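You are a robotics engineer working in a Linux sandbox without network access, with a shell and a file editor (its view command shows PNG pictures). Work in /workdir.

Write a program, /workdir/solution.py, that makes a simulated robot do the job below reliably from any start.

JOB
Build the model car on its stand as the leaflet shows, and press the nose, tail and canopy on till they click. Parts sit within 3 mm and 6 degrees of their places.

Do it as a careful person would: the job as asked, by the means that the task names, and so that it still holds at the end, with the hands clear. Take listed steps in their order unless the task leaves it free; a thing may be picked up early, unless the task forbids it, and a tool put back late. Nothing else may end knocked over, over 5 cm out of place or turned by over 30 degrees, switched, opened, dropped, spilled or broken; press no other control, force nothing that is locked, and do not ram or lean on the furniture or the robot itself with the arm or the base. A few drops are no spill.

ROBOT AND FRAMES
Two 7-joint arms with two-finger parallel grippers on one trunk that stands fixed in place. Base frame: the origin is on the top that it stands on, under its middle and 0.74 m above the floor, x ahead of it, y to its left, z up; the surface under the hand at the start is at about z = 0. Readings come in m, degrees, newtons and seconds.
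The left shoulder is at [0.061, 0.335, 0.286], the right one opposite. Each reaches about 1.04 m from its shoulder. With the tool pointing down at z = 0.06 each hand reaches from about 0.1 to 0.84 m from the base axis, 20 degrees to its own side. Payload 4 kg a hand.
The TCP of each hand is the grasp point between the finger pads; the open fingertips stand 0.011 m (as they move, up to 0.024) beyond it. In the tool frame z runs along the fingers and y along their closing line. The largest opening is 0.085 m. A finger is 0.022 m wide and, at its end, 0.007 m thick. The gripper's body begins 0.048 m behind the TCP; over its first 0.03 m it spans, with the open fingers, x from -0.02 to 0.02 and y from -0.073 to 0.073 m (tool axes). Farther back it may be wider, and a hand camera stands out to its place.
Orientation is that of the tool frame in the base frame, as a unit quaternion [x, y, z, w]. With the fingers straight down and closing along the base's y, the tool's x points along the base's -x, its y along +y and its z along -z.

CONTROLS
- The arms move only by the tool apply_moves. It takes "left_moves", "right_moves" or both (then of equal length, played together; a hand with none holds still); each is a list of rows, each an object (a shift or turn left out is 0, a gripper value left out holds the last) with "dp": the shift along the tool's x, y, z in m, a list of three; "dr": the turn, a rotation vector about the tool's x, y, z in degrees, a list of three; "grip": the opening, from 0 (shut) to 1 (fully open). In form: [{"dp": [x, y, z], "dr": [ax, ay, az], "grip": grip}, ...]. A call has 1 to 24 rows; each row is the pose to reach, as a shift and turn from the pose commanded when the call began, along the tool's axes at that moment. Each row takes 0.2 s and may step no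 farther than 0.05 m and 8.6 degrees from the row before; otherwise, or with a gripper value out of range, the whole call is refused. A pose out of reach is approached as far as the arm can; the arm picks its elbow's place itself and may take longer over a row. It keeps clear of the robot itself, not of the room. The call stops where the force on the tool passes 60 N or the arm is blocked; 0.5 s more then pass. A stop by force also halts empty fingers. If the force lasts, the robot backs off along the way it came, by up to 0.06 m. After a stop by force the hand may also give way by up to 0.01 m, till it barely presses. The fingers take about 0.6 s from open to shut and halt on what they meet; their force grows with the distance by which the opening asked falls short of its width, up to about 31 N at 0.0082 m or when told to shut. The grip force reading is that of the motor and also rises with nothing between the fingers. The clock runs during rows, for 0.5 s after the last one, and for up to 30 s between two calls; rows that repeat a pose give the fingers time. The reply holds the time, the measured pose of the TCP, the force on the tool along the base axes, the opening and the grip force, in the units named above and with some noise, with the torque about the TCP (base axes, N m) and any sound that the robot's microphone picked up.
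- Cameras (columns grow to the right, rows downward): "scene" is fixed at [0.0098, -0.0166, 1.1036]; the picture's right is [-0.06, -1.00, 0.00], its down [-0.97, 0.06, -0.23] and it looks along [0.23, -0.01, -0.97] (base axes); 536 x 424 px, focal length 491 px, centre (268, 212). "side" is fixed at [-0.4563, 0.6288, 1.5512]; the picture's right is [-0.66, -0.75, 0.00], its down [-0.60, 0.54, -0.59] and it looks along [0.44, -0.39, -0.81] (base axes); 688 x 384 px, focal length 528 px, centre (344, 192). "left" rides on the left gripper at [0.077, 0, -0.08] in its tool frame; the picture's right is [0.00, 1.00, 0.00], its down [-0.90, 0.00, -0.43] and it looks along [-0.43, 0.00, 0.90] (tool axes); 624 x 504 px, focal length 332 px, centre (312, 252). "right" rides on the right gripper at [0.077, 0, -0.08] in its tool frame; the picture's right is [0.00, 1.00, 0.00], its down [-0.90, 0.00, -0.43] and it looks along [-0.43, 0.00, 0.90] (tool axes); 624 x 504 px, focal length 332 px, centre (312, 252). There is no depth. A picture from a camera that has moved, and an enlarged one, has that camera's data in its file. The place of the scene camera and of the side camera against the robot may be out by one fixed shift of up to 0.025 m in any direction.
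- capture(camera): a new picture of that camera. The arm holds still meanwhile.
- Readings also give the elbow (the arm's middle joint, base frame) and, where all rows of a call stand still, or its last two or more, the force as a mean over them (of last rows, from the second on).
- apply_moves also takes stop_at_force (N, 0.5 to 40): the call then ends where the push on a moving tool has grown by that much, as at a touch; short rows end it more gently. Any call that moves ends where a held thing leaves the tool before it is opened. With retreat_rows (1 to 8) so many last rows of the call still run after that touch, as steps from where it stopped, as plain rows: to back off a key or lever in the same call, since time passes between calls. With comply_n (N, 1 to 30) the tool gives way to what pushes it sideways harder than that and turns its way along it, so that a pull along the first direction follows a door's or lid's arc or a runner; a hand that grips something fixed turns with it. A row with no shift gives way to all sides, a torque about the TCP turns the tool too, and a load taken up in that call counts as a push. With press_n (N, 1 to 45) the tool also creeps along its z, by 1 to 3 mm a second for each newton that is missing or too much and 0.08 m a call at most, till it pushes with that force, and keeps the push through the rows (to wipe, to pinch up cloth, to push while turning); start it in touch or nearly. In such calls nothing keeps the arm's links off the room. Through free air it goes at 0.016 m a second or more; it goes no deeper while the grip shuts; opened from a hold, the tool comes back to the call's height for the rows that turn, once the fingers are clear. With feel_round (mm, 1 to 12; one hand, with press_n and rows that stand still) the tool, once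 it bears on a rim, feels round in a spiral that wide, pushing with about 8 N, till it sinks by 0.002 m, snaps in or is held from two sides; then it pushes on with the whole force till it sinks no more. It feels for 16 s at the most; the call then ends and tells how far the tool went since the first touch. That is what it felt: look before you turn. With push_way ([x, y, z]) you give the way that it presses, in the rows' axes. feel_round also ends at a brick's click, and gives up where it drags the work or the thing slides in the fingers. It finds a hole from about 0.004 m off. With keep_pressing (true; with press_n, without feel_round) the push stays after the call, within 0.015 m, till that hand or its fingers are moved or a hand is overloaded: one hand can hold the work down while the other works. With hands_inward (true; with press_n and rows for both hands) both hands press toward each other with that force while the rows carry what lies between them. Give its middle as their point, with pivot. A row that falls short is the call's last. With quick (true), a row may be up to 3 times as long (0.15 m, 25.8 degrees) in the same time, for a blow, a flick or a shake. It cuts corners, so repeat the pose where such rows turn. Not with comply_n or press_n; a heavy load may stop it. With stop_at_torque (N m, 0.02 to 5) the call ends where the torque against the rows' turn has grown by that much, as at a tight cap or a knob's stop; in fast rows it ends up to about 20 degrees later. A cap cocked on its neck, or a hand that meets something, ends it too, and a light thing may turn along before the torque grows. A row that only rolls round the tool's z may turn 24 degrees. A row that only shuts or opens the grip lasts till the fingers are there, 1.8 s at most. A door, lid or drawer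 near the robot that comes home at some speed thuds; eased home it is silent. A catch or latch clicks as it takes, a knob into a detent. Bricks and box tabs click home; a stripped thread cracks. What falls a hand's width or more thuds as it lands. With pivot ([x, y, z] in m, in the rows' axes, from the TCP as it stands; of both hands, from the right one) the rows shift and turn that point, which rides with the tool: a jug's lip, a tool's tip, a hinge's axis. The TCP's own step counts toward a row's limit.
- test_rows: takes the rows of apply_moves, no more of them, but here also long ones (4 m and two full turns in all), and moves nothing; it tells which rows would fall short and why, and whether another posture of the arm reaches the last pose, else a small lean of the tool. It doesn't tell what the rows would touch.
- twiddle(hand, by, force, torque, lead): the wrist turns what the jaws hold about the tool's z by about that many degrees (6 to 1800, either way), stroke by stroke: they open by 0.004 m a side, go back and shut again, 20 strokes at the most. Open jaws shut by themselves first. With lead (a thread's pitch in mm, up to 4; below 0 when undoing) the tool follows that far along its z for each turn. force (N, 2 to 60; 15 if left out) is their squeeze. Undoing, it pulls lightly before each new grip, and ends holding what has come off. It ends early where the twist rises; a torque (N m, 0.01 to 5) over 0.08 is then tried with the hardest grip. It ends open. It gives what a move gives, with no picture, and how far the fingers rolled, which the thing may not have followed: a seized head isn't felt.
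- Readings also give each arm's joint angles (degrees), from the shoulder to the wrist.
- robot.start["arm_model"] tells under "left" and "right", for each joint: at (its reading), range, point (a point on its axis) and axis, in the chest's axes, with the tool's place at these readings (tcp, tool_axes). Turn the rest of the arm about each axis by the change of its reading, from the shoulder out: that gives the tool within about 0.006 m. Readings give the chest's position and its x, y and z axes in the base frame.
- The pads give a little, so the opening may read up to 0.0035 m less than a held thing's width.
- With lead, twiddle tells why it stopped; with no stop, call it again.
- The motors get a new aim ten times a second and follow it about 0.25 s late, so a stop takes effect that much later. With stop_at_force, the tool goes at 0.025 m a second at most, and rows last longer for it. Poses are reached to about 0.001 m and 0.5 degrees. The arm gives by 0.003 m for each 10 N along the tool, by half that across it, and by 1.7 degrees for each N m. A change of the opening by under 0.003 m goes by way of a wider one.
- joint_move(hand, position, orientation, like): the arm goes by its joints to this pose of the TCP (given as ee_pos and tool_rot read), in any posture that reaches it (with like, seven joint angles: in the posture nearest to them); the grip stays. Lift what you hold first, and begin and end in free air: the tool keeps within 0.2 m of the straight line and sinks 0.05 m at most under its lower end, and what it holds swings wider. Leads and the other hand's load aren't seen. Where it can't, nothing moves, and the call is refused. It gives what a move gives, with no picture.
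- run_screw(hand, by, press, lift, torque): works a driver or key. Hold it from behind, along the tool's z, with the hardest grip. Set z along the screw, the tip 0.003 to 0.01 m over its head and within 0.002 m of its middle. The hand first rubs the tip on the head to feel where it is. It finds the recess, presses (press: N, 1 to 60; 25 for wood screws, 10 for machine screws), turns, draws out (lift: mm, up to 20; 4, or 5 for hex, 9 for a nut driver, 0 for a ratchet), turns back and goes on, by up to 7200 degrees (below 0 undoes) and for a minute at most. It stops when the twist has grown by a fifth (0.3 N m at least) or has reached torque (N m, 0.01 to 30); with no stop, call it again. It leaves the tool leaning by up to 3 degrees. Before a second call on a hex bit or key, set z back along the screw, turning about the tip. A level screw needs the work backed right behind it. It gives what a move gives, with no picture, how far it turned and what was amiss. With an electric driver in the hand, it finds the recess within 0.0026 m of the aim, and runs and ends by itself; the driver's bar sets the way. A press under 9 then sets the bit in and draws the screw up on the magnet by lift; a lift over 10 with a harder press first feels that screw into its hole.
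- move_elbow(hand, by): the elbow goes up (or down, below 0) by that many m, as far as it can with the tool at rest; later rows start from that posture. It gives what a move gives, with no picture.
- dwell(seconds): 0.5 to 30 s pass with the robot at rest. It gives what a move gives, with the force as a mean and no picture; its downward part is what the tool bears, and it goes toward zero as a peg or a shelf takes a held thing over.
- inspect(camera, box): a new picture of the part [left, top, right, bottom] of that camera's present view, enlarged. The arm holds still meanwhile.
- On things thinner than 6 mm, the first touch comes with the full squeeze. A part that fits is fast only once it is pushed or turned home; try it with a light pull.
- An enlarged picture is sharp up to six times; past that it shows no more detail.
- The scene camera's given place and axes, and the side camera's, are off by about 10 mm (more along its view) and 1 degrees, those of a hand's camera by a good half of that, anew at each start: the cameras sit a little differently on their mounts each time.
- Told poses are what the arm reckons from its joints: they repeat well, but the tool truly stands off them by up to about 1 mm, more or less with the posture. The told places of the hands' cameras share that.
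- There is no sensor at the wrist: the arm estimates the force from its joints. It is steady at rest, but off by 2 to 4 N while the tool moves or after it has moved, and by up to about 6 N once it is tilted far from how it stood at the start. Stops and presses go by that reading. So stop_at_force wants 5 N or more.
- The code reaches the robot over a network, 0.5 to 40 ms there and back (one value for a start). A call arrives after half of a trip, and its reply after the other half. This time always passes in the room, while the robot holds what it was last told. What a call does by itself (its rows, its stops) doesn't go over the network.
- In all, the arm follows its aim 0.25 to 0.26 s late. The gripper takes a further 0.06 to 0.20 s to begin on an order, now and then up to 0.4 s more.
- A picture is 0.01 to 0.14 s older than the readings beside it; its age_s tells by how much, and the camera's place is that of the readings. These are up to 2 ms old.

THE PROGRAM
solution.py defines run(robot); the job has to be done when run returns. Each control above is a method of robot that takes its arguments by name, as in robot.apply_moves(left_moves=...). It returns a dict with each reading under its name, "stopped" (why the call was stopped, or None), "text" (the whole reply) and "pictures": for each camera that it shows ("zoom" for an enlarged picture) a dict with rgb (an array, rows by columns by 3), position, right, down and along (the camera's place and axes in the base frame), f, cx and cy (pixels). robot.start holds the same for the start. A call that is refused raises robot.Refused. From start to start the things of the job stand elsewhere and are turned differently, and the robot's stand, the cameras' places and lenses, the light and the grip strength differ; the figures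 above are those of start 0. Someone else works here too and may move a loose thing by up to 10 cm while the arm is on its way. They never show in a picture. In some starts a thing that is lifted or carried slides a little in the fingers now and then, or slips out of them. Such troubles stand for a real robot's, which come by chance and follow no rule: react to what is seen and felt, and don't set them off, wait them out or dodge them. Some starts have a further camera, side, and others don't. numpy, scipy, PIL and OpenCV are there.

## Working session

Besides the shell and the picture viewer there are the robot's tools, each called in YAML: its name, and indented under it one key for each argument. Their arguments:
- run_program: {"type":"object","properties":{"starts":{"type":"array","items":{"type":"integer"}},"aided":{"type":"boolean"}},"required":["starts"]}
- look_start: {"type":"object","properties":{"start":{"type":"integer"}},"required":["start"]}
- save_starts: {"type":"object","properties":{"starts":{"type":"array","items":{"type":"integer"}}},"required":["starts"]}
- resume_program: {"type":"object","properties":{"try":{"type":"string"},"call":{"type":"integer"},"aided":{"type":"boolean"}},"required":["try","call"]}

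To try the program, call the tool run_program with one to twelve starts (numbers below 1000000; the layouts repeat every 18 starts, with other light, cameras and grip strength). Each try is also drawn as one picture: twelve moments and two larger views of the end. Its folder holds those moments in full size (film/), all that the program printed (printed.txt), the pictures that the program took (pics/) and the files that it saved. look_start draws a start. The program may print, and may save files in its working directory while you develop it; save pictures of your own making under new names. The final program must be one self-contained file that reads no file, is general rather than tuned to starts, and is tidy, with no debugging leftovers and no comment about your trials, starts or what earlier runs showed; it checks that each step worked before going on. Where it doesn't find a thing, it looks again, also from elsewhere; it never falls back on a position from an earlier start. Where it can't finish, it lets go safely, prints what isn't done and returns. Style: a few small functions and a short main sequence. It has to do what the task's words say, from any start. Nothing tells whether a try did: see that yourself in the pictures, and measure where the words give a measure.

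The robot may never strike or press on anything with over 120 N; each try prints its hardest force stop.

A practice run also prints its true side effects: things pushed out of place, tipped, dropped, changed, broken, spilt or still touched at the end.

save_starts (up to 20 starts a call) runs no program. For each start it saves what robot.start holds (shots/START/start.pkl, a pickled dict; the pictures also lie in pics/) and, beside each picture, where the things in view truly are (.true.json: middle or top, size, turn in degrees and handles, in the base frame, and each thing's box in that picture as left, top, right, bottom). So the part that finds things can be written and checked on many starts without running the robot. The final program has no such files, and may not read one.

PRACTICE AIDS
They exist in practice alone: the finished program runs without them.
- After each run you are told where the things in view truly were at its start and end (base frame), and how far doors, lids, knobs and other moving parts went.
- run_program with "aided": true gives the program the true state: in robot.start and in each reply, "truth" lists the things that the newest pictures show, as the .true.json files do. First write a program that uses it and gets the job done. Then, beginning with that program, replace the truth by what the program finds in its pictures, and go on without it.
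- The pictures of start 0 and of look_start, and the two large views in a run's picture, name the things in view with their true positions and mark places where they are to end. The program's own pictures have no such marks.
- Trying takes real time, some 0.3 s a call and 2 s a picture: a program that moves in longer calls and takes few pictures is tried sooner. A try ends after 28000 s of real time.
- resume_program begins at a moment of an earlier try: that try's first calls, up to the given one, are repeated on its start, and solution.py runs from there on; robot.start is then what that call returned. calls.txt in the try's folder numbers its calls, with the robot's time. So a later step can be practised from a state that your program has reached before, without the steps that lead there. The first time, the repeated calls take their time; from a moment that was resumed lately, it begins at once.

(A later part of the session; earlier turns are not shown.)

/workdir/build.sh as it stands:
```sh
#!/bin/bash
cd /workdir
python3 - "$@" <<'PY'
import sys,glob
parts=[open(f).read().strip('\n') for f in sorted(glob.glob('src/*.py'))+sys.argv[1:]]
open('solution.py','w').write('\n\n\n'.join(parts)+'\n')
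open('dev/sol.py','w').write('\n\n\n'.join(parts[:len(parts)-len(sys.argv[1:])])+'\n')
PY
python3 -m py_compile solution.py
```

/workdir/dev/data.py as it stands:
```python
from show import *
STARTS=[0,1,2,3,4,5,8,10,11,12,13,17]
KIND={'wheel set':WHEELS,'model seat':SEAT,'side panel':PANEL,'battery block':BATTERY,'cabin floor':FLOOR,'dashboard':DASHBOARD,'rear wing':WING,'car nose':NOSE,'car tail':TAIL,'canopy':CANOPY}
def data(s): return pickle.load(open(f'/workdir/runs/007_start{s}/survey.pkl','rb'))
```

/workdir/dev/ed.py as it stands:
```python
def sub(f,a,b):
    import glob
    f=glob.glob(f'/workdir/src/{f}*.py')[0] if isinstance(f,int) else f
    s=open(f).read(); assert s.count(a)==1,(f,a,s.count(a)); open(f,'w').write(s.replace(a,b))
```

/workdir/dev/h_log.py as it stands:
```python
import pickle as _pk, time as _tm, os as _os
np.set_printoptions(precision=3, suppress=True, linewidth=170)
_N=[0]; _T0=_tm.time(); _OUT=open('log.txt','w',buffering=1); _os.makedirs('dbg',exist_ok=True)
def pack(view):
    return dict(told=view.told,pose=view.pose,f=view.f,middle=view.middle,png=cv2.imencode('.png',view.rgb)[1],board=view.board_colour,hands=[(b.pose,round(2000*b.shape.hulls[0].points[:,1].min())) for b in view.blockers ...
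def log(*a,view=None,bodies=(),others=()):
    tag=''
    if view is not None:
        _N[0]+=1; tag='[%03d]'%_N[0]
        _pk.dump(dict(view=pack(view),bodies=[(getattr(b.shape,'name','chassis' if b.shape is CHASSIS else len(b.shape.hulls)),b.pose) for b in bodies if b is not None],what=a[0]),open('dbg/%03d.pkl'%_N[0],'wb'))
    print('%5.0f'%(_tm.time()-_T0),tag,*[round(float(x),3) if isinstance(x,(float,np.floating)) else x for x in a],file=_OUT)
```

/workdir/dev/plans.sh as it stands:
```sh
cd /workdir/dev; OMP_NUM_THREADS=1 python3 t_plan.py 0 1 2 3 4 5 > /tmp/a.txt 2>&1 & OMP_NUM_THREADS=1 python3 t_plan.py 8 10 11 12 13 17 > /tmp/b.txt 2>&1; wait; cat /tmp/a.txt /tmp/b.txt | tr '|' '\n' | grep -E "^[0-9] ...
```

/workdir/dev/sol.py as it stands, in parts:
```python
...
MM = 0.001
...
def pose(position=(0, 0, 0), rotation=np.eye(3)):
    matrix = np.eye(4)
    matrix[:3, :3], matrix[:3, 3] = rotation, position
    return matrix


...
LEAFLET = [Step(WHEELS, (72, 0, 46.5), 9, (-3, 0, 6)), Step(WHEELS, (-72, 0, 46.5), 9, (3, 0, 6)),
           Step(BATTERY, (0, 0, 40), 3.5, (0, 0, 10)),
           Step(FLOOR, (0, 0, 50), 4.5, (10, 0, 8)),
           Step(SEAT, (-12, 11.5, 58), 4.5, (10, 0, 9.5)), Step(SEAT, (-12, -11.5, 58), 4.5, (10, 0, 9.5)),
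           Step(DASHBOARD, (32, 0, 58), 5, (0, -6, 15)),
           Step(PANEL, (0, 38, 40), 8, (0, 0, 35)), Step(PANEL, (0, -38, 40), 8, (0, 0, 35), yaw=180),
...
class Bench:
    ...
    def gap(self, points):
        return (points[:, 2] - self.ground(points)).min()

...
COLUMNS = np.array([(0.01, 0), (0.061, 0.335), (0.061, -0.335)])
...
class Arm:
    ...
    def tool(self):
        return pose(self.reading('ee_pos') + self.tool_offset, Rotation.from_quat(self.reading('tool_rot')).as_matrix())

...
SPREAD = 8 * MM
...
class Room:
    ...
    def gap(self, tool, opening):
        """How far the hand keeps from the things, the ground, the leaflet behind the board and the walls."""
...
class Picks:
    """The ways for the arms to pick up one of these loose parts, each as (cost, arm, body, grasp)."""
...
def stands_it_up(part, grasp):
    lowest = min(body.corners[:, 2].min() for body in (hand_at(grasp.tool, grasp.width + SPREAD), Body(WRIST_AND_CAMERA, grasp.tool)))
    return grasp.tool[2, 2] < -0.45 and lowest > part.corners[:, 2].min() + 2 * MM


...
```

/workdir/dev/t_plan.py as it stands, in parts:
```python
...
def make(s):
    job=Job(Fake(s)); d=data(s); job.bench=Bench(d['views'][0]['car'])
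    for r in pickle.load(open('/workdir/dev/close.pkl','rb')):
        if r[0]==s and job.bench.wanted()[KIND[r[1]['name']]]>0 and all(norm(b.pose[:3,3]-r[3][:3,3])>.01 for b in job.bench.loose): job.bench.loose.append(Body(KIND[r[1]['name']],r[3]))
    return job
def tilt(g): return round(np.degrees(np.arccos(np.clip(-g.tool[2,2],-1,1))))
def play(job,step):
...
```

```bash
cd /workdir && PYTHONPATH=dev python3 - <<'EOF'
from ed import sub
sub(5,'''        spans = np.linspace(wrists, (wrists + self.pivots[0]) / 2, 8)[..., None, :2]
        others = COLUMNS[norm(COLUMNS - self.pivots[0, :2], axis=1) > 0.1]
        clear = norm(spans - others, axis=-1).min((0, 2)) > 0.125
        return angles, np.where(clear & (norm(error, axis=1) < 0.002), spare, -90)''','''        spans = np.linspace(wrists, (wrists + self.pivots[0]) / 2, 8)[..., :2]
        trunk, other_arm = (norm(spans - column, axis=-1).min(0) for column in (0, self.pivots[0, :2] * (1, -1)))
        spare = np.minimum(spare, 300 * np.minimum(trunk - 0.08, other_arm - 0.13))
        return angles, np.where(norm(error, axis=1) < 0.002, spare, -90)''')
sub(5,"COLUMNS = np.array([(0.01, 0), (0.061, 0.335), (0.061, -0.335)])\n","")
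sub(7,"for x, y in COLUMNS for a","for x, y in ((0.01, 0), (0.061, 0.335), (0.061, -0.335))\n                       for a")
sub(5,'and the degrees left to the nearest limit (below 0: out of reach)','and the degrees left till a limit or the robot itself is met')
EOF
./build.sh dev/h_log.py; bash dev/plans.sh;  cat > /tmp/c.py <<'EOF'
import sys; sys.path.insert(0,'/workdir/dev')
from t_plan import *
for s,n in ((10,5),(1,10)):
    job=make(s); B=job.bench
    for step in LEAFLET[:n]: play(job,step); B.done+=1
    step=LEAFLET[n]
    if s==10: print(play(job,step))
    for b in B.loose:
        if b.shape is step.part:
            print(B.car[:3,3],b.centre,b.pose[:3,:3].T.round(2).tolist()); P=Picks(B,job.arms,[b]); print(len(P.ways))
            W=[w for w in P.ways if stands_it_up(step.part,w[3])]
            r=sorted([(round(P.rooms[b].gap(b.pose@w[3].tool,w[3].width+SPREAD)/MM,1),round(P.rooms[b].gap(b.pose@w[3].tool,w[3].width)/MM,1),round(P.rooms[b].gap(b.pose@w[3].tool@pose(-.06*Z),.085)/MM,1),w[1].name,tilt(w[3]),round(w[0])) for w in W],key=lambda r:-min(r[:3]))[:4]; print([[str(x) for x in y] for y in r])
EOF
python3 /tmp/c.py
```

```text
0 12s wheel:l15/2 h7.5 | seat:NONE!! | side :HANDr150/4>30/1 down1 l0/1 h5.5 | canop:l15/8 h4 
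1 6s wheel:l0/2 h6 | tail:UPl60/1 down1 l0/1 h6 | canop:r15/13 h4 
2 6s wheel:l0/2 h6 | cabin:UPl45/9 down1 l0/2 h0 | seat:HANDl120/4>18/1 h0 
3 6s wheel:l0/2 h6 | seat:UPl45/7 down1 l23/1 h0 
4 6s wheel:r15/2 h7.5 | side :UPr45/3 down1 r15/2 h6 | canop:r15/8 h4 
5 7s wheel:l0/2 h6 | seat:SHIFTl76/3 down0 UPl62/3 down1 l18/1 h0 
8 12s wheel:l0/2 h6 | side :UPl30/5 down1 l0/1 h5.5 | nose:UPr15/4 down1 l17/4 h0 
10 14s wheel:l0/2 h6 | seat:HANDr105/4>18/1 down1 r18/1 h0 | seat:SHIFTl76/6 down0 SHIFTl76/3 down0 SHIFTl76/3 down0 SHIFTl76/3 down0 LOOP!! | canop:UPr45/6 down1 r0/2 h4 
11 6s wheel:l0/2 h6 | seat:UPl62/4 down1 l18/1 h0 | canop:UPr45/6 down1 r0/2 h4 
12 7s wheel:l0/2 h6 | dashb:r30/10 h3.5 | side :HANDr90/3>15/3 down1 l0/1 h5.5 
13 6s wheel:l0/2 h6 | seat:UPl48/2 down1 r18/1 h0 | rear :HANDr180/3>45/1 down1 r0/1 h0
17 5s wheel:l0/2 h6 | seat:NONE!! | side :HANDr90/3>0/2 down1 l0/1 h5.5 | canop:r15/13 h4 |
seat:SHIFTl76/6 down0 SHIFTl76/3 down0 SHIFTl76/3 down0 SHIFTl76/3 down0 LOOP!!
[0.304 0.005 0.   ] [0.424 0.005 0.021] [[-0.87, 0.5, 0.0], [0.0, 0.0, 1.0], [0.5, 0.87, 0.0]]
39
[['-11.6', '-11.6', '-7.7', 'left', '62', '8'], ['-11.7', '-11.7', '-7.9', 'left', '62', '7'], ['-11.9', '-11.9', '-8.0', 'left', '62', '5'], ['-12.0', '-12.0', '-8.1', 'left', '62', '4']]
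[ 0.304 -0.046  0.   ] [ 0.183 -0.281  0.029] [[-0.94, 0.02, -0.33], [-0.03, -1.0, 0.0], [-0.33, 0.01, 0.94]]
153
[['10.0', '10.0', '7.5', 'left', '60', '16'], ['10.0', '10.0', '7.5', 'left', '60', '16'], ['10.0', '10.0', '7.5', 'left', '60', '17'], ['10.0', '10.0', '7.5', 'left', '60', '18']]
```

```bash
cd /workdir && ls && wc -l src/*.py && cat build.sh
```

```text
__pycache__
build.sh
dev
pics
runs
shots
solution.py
src
src_old
start0
v
  193 src/1_geometry.py
  201 src/2_models.py
  195 src/3_vision.py
  125 src/4_search.py
  220 src/5_arm.py
  145 src/6_look.py
  169 src/7_plan.py
  222 src/8_job.py
 1470 total
#!/bin/bash
cd /workdir
python3 - "$@" <<'PY'
import sys,glob
parts=[open(f).read().strip('\n') for f in sorted(glob.glob('src/*.py'))+sys.argv[1:]]
open('solution.py','w').write('\n\n\n'.join(parts)+'\n')
open('dev/sol.py','w').write('\n\n\n'.join(parts[:len(parts)-len(sys.argv[1:])])+'\n')
PY
python3 -m py_compile solution.py
```

```bash
cd /workdir && cat src/1_geometry.py src/2_models.py
```

```text
"""Builds the model car on its stand, in the order of the leaflet.

Each part has a small solid model whose edges are fitted to the hand cameras' pictures: to find
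it, to see how it sits in the fingers, and to check it on the car. Poses are 4 x 4 matrices in m.
The car's frame lies on the table under the stand's middle, x to the car's front and z up.
"""
from bisect import bisect_left
from contextlib import suppress
from dataclasses import dataclass, replace
from functools import cache, cached_property
from itertools import product

import cv2
import numpy as np
from numpy.linalg import inv, norm
from scipy.optimize import least_squares
from scipy.spatial import ConvexHull, KDTree
from scipy.spatial.transform import Rotation

MM = 0.001
X, Y, Z = np.eye(3)
SIDES = (1, -1)


class Setback(Exception):
    """A step did not work; it may be tried again after a new look."""


class OutOfReach(Setback):
    """The arm could not follow its rows, though nothing stopped it."""


# ---------------------------------------------------------------- geometry

def pose(position=(0, 0, 0), rotation=np.eye(3)):
    matrix = np.eye(4)
    matrix[:3, :3], matrix[:3, 3] = rotation, position
    return matrix


def turn(axis, degrees, about=(0, 0, 0)):
    rotation = cv2.Rodrigues(np.radians(degrees) * np.asarray(axis, float))[0]
    return pose(about - rotation @ about, rotation)


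def twist(vector, about=(0, 0, 0)):
    """The motion given as a shift and a rotation vector."""
    return pose(vector[:3]) @ turn(vector[3:], np.degrees(1), about)


def frame(position, z, x):
    """The pose with this z axis whose x axis is nearest to the given one."""
    z = unit(z)
    y = unit(np.cross(z, x))
    return pose(position, np.column_stack([np.cross(y, z), y, z]))


def unit(vectors):
    return vectors / (norm(vectors, axis=-1, keepdims=True) + 1e-12)


def apply(matrix, points):
    return points @ matrix[:3, :3].T + matrix[:3, 3]


def rotation_vector(matrix):
    return Rotation.from_matrix(matrix[..., :3, :3]).as_rotvec(degrees=True)


def angle_between(first, second):
    return norm(rotation_vector(inv(first) @ second), axis=-1)


def between(start, end, share):
    step = inv(start) @ end
    return start @ pose(step[:3, 3] * share) @ turn(rotation_vector(step), share)


class Shape:
    """A union of convex pieces, each given by its corners in mm."""

    def __init__(self, pieces, crease=24):
        self.hulls = [ConvexHull(np.asarray(piece) * MM) for piece in pieces]
        self.corners = np.vstack([hull.points[hull.vertices] for hull in self.hulls])
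        self.centre, self.half = (self.corners.min(0) + self.corners.max(0)) / 2, np.ptp(self.corners, axis=0) / 2
        self.radius = norm(self.corners - self.centre, axis=1).max()
        planes = [np.unique(hull.equations.round(6), axis=0) for hull in self.hulls]
        self.planes = np.vstack(planes).astype(np.float32)
        self.firsts = np.cumsum([0] + [len(p) for p in planes[:-1]])
        self.crease = np.cos(np.radians(crease))

    def heights(self, points):
        return points.astype(np.float32) @ self.planes[:, :3].T + self.planes[:, 3]

    def distance(self, points):
        """Roughly how far the points lie outside (below 0: inside)."""
        return np.maximum.reduceat(self.heights(points), self.firsts, 1).min(1)

    def hides(self, points, eye, grow=-0.03 * MM):
        """Which points' lines of sight to the eye pass through the shape."""
        near, far = self.heights(points) - np.float32(grow), self.heights(eye) - np.float32(grow)
        crossing, entering = near / (near - far + np.float32(1e-12)), near > far
        enter = np.maximum.reduceat(np.where(entering, crossing, 0), self.firsts, 1)
        leave = np.minimum.reduceat(np.where(entering, 1, crossing), self.firsts, 1)
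        return (enter < leave).any(1)

    @cached_property
    def ridges(self):
        """Points along all edges, less the seams between pieces; their directions, and their faces' normals."""
        found = []
        for hull in self.hulls:
            for (face, k), other in np.ndenumerate(hull.neighbors):
                (start, end), (a, b) = hull.points[np.delete(hull.simplices[face], k)], hull.equations[[face, other], :3]
                if other > face and a @ b < 0.99995:
                    points = np.linspace(start, end, 2 * int(norm(end - start) / MM) + 3)[1::2]
                    found += [(point, unit(end - start), a, b) for point in points]
        points, _, a, b = ridges = np.swapaxes(found, 0, 1)
        above, *beside = (self.distance(points + way * 0.1 * MM) < 0 for way in (a + b, 3 * a - b, 3 * b - a))
        return ridges[:, above | ~np.any(beside, axis=0)]

    def outline(self, eye, count):
        """Up to that many points, and their directions, along the contours and creases that the eye sees."""
        points, ways, a, b = self.ridges
        first, second = ((eye - points) * self.ridges[2:]).sum(2) > 0
        shown = np.flatnonzero((first != second) | first & ((a * b).sum(1) < self.crease))
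        shown = shown[np.linspace(0, len(shown) - 1, min(count, len(shown))).astype(int)]
        shown = shown[~self.hides(points[shown], eye)]
        return points[shown], ways[shown]

    @cached_property
    def cloud(self):
        """Points all over the surface, a few mm apart."""
        points = [self.corners]
        for triangle in np.vstack([hull.points[hull.simplices] for hull in self.hulls]):
            steps = int(np.ptp(triangle, axis=0).max() / (1.5 * MM)) + 1
            a, b = np.triu_indices(steps + 1)
            points.append(np.column_stack([a, b - a, steps - b]) @ triangle / steps)
        points = np.vstack(points)
        return points[np.unique(np.rint(points / (2.5 * MM)), axis=0, return_index=True)[1]]

    @cached_property
    def rests(self):
        """The directions in the shape that can point up while it lies still."""
        faces = ConvexHull(self.corners).equations
        weight = np.average([hull.points.mean(0) for hull in self.hulls], 0, [hull.volume for hull in self.hulls])
        found = []
        for up in -faces[np.argsort(-faces[:, :3] @ weight - faces[:, 3]), :3]:
            leaned = unit(up + 0.2 * np.array(list(product((0, 1, -1), repeat=3))))
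            heights = ((weight - self.corners) @ leaned.T).max(0)
            if heights[0] < heights.min() + 0.03 * MM and all(up @ other < 0.97 for other in found):
                found.append(up)
        return found


@dataclass(eq=False)
class Body:
    """A shape at a pose."""
    shape: Shape
    pose: np.ndarray

    @property
    def centre(self):
        return apply(self.pose, self.shape.centre)

    @property
    def corners(self):
        return apply(self.pose, self.shape.corners)

    @property
    def cloud(self):
        return apply(self.pose, self.shape.cloud)

    def moved(self, motion):
        return replace(self, pose=motion @ self.pose)

    def reversed(self, axis):
        """The body turned half round on one of its own axes, with its first piece staying in place."""
        corners = self.shape.hulls[0].points
        return replace(self, pose=self.pose @ turn(axis, 180, (corners.min(0) + corners.max(0)) / 2))

    def clearance(self, points, most=0.01):
        """How far the nearest of the points lies outside, up to that much."""
        local = self.pose[:3, :3].T @ points.T - (self.pose[:3, 3] @ self.pose[:3, :3])[:, None]
        near = (abs(local - self.shape.centre[:, None]) < self.shape.half[:, None] + most).all(0)
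        return self.shape.distance(local[:, near].T).min(initial=most)

    def hides(self, points, eye, grow):
        rays = unit(points - eye)
        hidden = norm(np.cross(rays, self.centre - eye), axis=1) < self.shape.radius + grow
        if hidden.any():
            back = inv(self.pose)
            hidden[hidden] = self.shape.hides(apply(back, points[hidden]), apply(back, eye), grow)
        return hidden
# ---------------------------------------------------------------- the kit and the hand, in mm

def box(xs, ys, zs):
    """A box's corners; a single number stands for that much to either side."""
    return np.array(list(product(*[(-s, s) if np.isscalar(s) else s for s in (xs, ys, zs)])), float)


def block(x, y, half_x, half_y, bottom, top, bevel=1.6):
    """A box with bevelled upper edges."""
    return np.vstack([box(half_x, half_y, (bottom, top - bevel)),
                      box(half_x - bevel, half_y - bevel, (top,))]) + (x, y, 0)


def socket(x, y, half_x, half_y):
    """The mouth of a hole in a part's underside, as a thin plate."""
    return box(half_x, half_y, (-0.1, 1)) + (x, y, 0)


def both_sides(points):
    return np.vstack([points, np.multiply(points, (1, -1, 1))])


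def lathe(profile, facets=24):
    """A round piece about the y axis, from pairs of y and radius."""
    angles = np.arange(facets) * 2 * np.pi / facets
    return np.array([(r * np.cos(a), y, r * np.sin(a)) for y, r in profile for a in angles])


def rod(start, end, radius):
    ring = Rotation.align_vectors([np.subtract(end, start)], [Y])[0].apply(lathe([(0, radius)], 8))
    return np.vstack([ring + start, ring + end])


def flank(x, side, top):
    """One side of the bodywork's cross-section."""
    return [(x, side - 2, 0), (x, side, 6), (x, side, top - 5.8), (x, side - 0.9, top - 3),
            (x, side - 3.4, top - 0.7), (x, side - 7, top)]


def shell(sections):
    """The nose or tail from its cross-sections, and its wheel arch."""
    xs, sides, _ = zip(*sections)
    rim = [(22 + 19.5 * np.cos(a), 6.5 + 19.5 * np.sin(a), 0.15) for a in np.linspace(0, np.pi, 13)]
    arch = [(x, np.interp(x, xs, sides) + out, z) for x, z, out in rim + [(2.5, 0, -1.85), (41.5, 0, -1.85)]]
    return [both_sides([point for section in sections for point in flank(*section)]), both_sides(arch)]


def chassis_pieces():
    pieces = [box(100, 31, (34, 40)), block(36.1, 0, 3, 8, 50, 56.7), block(-36.1, 0, 3, 4, 50, 56.7)]
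    prong = [(9, 40), (9, 54), (5.85, 54), (3.35, 51.4), (3.35, 40)]
    for s in SIDES:
        half = [box(50, (31, 44), (34, 40)), box((43.75, 49.3), 29, (40, 67.4)), block(94.1, 0, 4, 13, 40, 53),
                box((31.1, 41), 20, (40, 50)), box((26.1, 27.6), 21.5, (40, 44)), box(26.1, (20, 21.5), (40, 44))]
        for t in SIDES:
            half.append(block(30, 37.5 * t, 6, 2.5, 40, 50))
            half += [np.array([(72 + u * x, t * y, z) for x, z in prong for y in (23, 31)]) for u in SIDES]
        pieces += [piece * (s, s, 1) for piece in half]
    return pieces


@dataclass(eq=False)
class Grasp:
    """The tool's pose in a part's frame, the width between the fingers, and a cost for how weakly it holds."""
    tool: np.ndarray
    width: float
    cost: float = 0


class Part(Shape):
    """A kind of loose part, upright and facing along x. All its pieces have the colour, or only the first so many.

    A hold is (point between the pads, closing line, width, how far the fingertips may pass that point).
    The twins are the turns after which the part looks the same.
    """

    def __init__(self, name, colour, pieces, holds, crease=24, reversible=False, coloured=None):
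        super().__init__(pieces, crease)
        self.coloured = Shape(pieces[:coloured])
        self.name, self.colour, self.holds, self.reversible = name, colour, holds, reversible
        self.twins = [np.eye(4)] + [turn(Z, 180)] * reversible

    @cached_property
    def grasps(self):
        """The holds, come at from all round their closing lines; wide contact near the part's middle costs least."""
        grasps = []
        for hold, tilt, short in product(self.holds, range(-180, 180, 15), (0, 1.5, 3, 5, 7, 9)):
            point, closing, width, reach = np.multiply(hold[0], MM), unit(np.array(hold[1])), hold[2] * MM, hold[3]
            along = apply(turn(closing, tilt), frame((0, 0, 0), closing, 0.001 * X - Z)[:3, 0])
            tool = frame(point + along * ((reach - short) * MM - fingertip(width)), along, np.cross(closing, along))
            x, y, z = apply(inv(tool), self.cloud).T
            within = (abs(x) < 11 * MM) & (z < fingertip(width) - 0.9 * MM) & (z > fingertip(width) - 37 * MM)
            touched = min((self.cloud[within & (side * y > width / 2 - 0.8 * MM)] for side in SIDES), key=len)
            if len(touched) >= 5 and hand_at(tool, width + 3 * MM).clearance(self.cloud) > 0.5 * MM:
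                lever = norm(np.cross(touched.mean(0) - self.centre, closing))
                cost = 1.5 * (hold is not self.holds[0]) + 0.4 * short + (20 + 2 * lever / MM) / len(touched)
                grasps += [Grasp(tool @ turn(Z, roll), width, cost) for roll in (0, 180)]
        return grasps


BOARD = Shape([box(400, (-110, 190), (0, 12))])
STAND = Shape([box(125, 62, (12, 28))])
CHASSIS = Shape(chassis_pieces())
WHEELS = Part('wheel set', 'amber',
              [lathe([(-16, 5), (-15, 6), (15, 6), (16, 5)], 16), lathe([(-34, 3), (34, 3)], 16)]
              + [lathe([(34 * s, 16), (35.5 * s, 17.5), (44 * s, 17.5), (45.5 * s, 16)], 32) for s in SIDES],
              [((0, 0, 0), turn(Y, roll)[:3, 0], 12, 5) for roll in (0, 30, -30)], crease=50, reversible=True, coloured=1)
WHEELS.rests, WHEELS.twins = [Z], [twin @ turn(Y, roll) for twin in WHEELS.twins for roll in (0, 30, -30)]
BATTERY = Part('battery block', 'blue', [np.vstack([block(0, 0, 24, 18, 0.6, 10, 0.5), box(23.4, 17.4, (0,))])],
               [((x, 0, 5), Y, 36, 2) for x in (0, 17, -17)] + [((0, 0, 5), X, 48, 2)], reversible=True)
FLOOR = Part('cabin floor', 'beige',
             [np.vstack([box(43, 27, (1.3, 8)), box(41.7, 25.7, (0,))]), block(32, 0, 3, 12, 8, 15.3)]
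             + [block(-12, 11.5 * s, 6, 4, 8, 14.3) for s in SIDES]
             + [socket(36, 0, 3.25, 8.25), socket(-36, 0, 3.25, 4.25)],
             [((x, 0, 5), Y, 54, 3.5) for x in (0, 30, -30)])
SEAT = Part('seat', 'amber',
            [block(0, 0, 14, 9, 0, 9.5, 1.5), socket(0, 0, 6.25, 4.25),
             both_sides([(-13.9, 9, 8.5), (-5.8, 9, 8.5), (-18, 9, 24), (-11.5, 9, 24), (-19, 5, 30), (-14, 5, 30)])],
            [((-13, 0, 19), (0.95, 0, 0.3), 7, 6), ((-5, 0, 10), Y, 18, 7), ((8, 0, 5), Y, 18, 3)])
DASHBOARD = Part('dashboard', 'dark',
                 [block(0, 0, 7, 24, 0, 15, 2), socket(0, 0, 3.25, 12.25), box((-10.5, -7), (6, 17.2), (12.3, 13.7)),
                  lathe([(-0.7, 6.6), (0, 7), (0.7, 6.6)], 12)[:, [1, 0, 2]] + (-10.8, 11.6, 13)],
                 [((-2, 0, 8), Y, 48, 5), ((0, -10, 8), X, 14, 5), ((0, -19, 6), X, 14, 3)])
PANEL = Part('side panel', 'orange',
             [[point for x in (-49.5, 49.5) for point in flank(x, 8, 35) + [(x, -8, 0), (x, -8, 35)]],
              box(6, (7, 8.3), (23.4, 25.6))] + [socket(30 * s, -0.5, 6.25, 2.75) for s in SIDES],
             [((x, 0, z), Y, 16, 5) for x, z in ((0, 27), (12, 27), (-12, 27), (12, 6), (-12, 6), (30, 8), (-30, 8))]
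             + [((x, -1, 17.5), Z, 35, 5) for x in (0, 16, -16, 30, -30)], crease=50)
PANEL.rests = [Z, -Z, Y, -Y]
NOSE = Part('nose', 'orange', shell([(0, 46, 35), (22, 46, 33.7), (40, 45, 29.6), (52, 41.5, 24), (58, 35, 17.2)]),
            [((29, 0, 26.1), (58, 0, -17.8), 60.7, 7)] + [((29, y, 10), X, 58, 3) for y in (0, 22, -22)]
            + [((12, y, 17.5), Z, 35, 6) for y in (28, -28)], crease=50)
TAIL = Part('tail', 'orange',
            [piece * (-1, 1, 1) for piece in shell([(0, 46, 35), (40, 46, 35), (54, 43, 34), (58, 38, 31)])]
            + [block(-43, 22 * s, 5, 2, 34.8, 41.4, 1.2) for s in SIDES],
            [((-29, y, z), X, 58, 5) for y, z in ((0, 27), (24, 10), (-24, 10))]
            + [((-20, y, 17.5), Z, 35, 10) for y in (37, -37)], crease=50)
CANOPY = Part('canopy', 'orange',
              [block(-9, 0, 23, 24.5, 27.4, 30, 2.5), np.vstack([box(49.4, 29.4, (1.4, 9.5)), box(47.9, 27.9, (0,))])]
              + [rod((x, 28.4 * s, 9.4), (top, 23.5 * s, 27.5), 1.2)
                 for x, top in ((48.5, 13), (-48.5, -31)) for s in SIDES],
              [((x, 0, 7), Y, 58.8, 2.5) for x in (-3, 34, -34)] + [((-9, 22 * s, 15), Z, 30, 10) for s in SIDES],
              crease=50, coloured=1)
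WING = Part('rear wing', 'dark',
            [np.vstack([box(12, 42, (13.5, 16.5)), box(9, 42, (18,))])]
            + [box(8.5, (17.2 * s, 26.8 * s), (0, 13.5)) for s in SIDES]
            + [socket(0, 22 * s, 5.25, 2.25) for s in SIDES],
            [((0, 0, 15), X, 24, 6), ((0, 0, 4), Y, 53.6, 5)] + [((0, 22 * s, 5), X, 17, 5) for s in SIDES],
            crease=50, reversible=True)


@dataclass(eq=False)
class Step:
    """A part's place in the car's frame, the height over it from which it is guided, and a point to press it at."""
    part: Part
    position: tuple
    guided: float
    top: tuple
    yaw: float = 0
    clicks: bool = False

    @property
    def place(self):
        return pose(np.multiply(self.position, MM)) @ turn(Z, self.yaw)


LEAFLET = [Step(WHEELS, (72, 0, 46.5), 9, (-3, 0, 6)), Step(WHEELS, (-72, 0, 46.5), 9, (3, 0, 6)),
           Step(BATTERY, (0, 0, 40), 3.5, (0, 0, 10)),
           Step(FLOOR, (0, 0, 50), 4.5, (10, 0, 8)),
           Step(SEAT, (-12, 11.5, 58), 4.5, (10, 0, 9.5)), Step(SEAT, (-12, -11.5, 58), 4.5, (10, 0, 9.5)),
           Step(DASHBOARD, (32, 0, 58), 5, (0, -6, 15)),
           Step(PANEL, (0, 38, 40), 8, (0, 0, 35)), Step(PANEL, (0, -38, 40), 8, (0, 0, 35), yaw=180),
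           Step(NOSE, (50, 0, 40), 10, (33, 0, 33), clicks=True), Step(TAIL, (-50, 0, 40), 10, (-35, 0, 35), clicks=True),
           Step(CANOPY, (0, 0, 67.4), 6, (-3, 0, 30), clicks=True),
           Step(WING, (-93, 0, 75), 4.5, (0, 0, 18))]
WRIST_AND_CAMERA = Shape([box((-53, 45), 45, (-310, -84)), box((40, 98), 16, (-125, -80)), box((40, 80), 45, (-162, -140))])


@cache
def assembly(count):
    """The stand and the chassis with so many of the leaflet's parts on them."""
    mounted = [apply(step.place, hull.points) / MM for step in LEAFLET[:count] for hull in step.part.hulls]
    return Shape([STAND.corners / MM, *chassis_pieces(), *mounted], crease=40)


def fingertip(opening):
    """How far the fingertips stand beyond the TCP (m): they swing forward as they shut."""
    return np.sqrt(0.0568 ** 2 - (opening / 2 - 0.0054) ** 2) - 0.032


@cache
def hand_shape(opening):
    """The gripper in the tool's frame, at an opening in whole mm."""
    tip, pad = fingertip(opening * MM) / MM, opening / 2
    finger = [box(11, (pad, pad + 7.5), (tip - 38, tip)), box(8, (pad + 7, pad + 13), (tip - 42, tip - 6.5)),
              np.vstack([box(15, (pad, pad + 28), (tip - 38,)), box(20, (pad, 62 + pad / 4), (tip - 80, tip - 104)),
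                         box(20, (pad, pad + 32), (tip - 48,))])]
    return Shape([piece * (1, s, 1) for piece in finger for s in SIDES] + [box(20, 42, (-100, -48))])


def hand_at(tool, opening):
    return Body(hand_shape(round(opening / MM)), tool)
```

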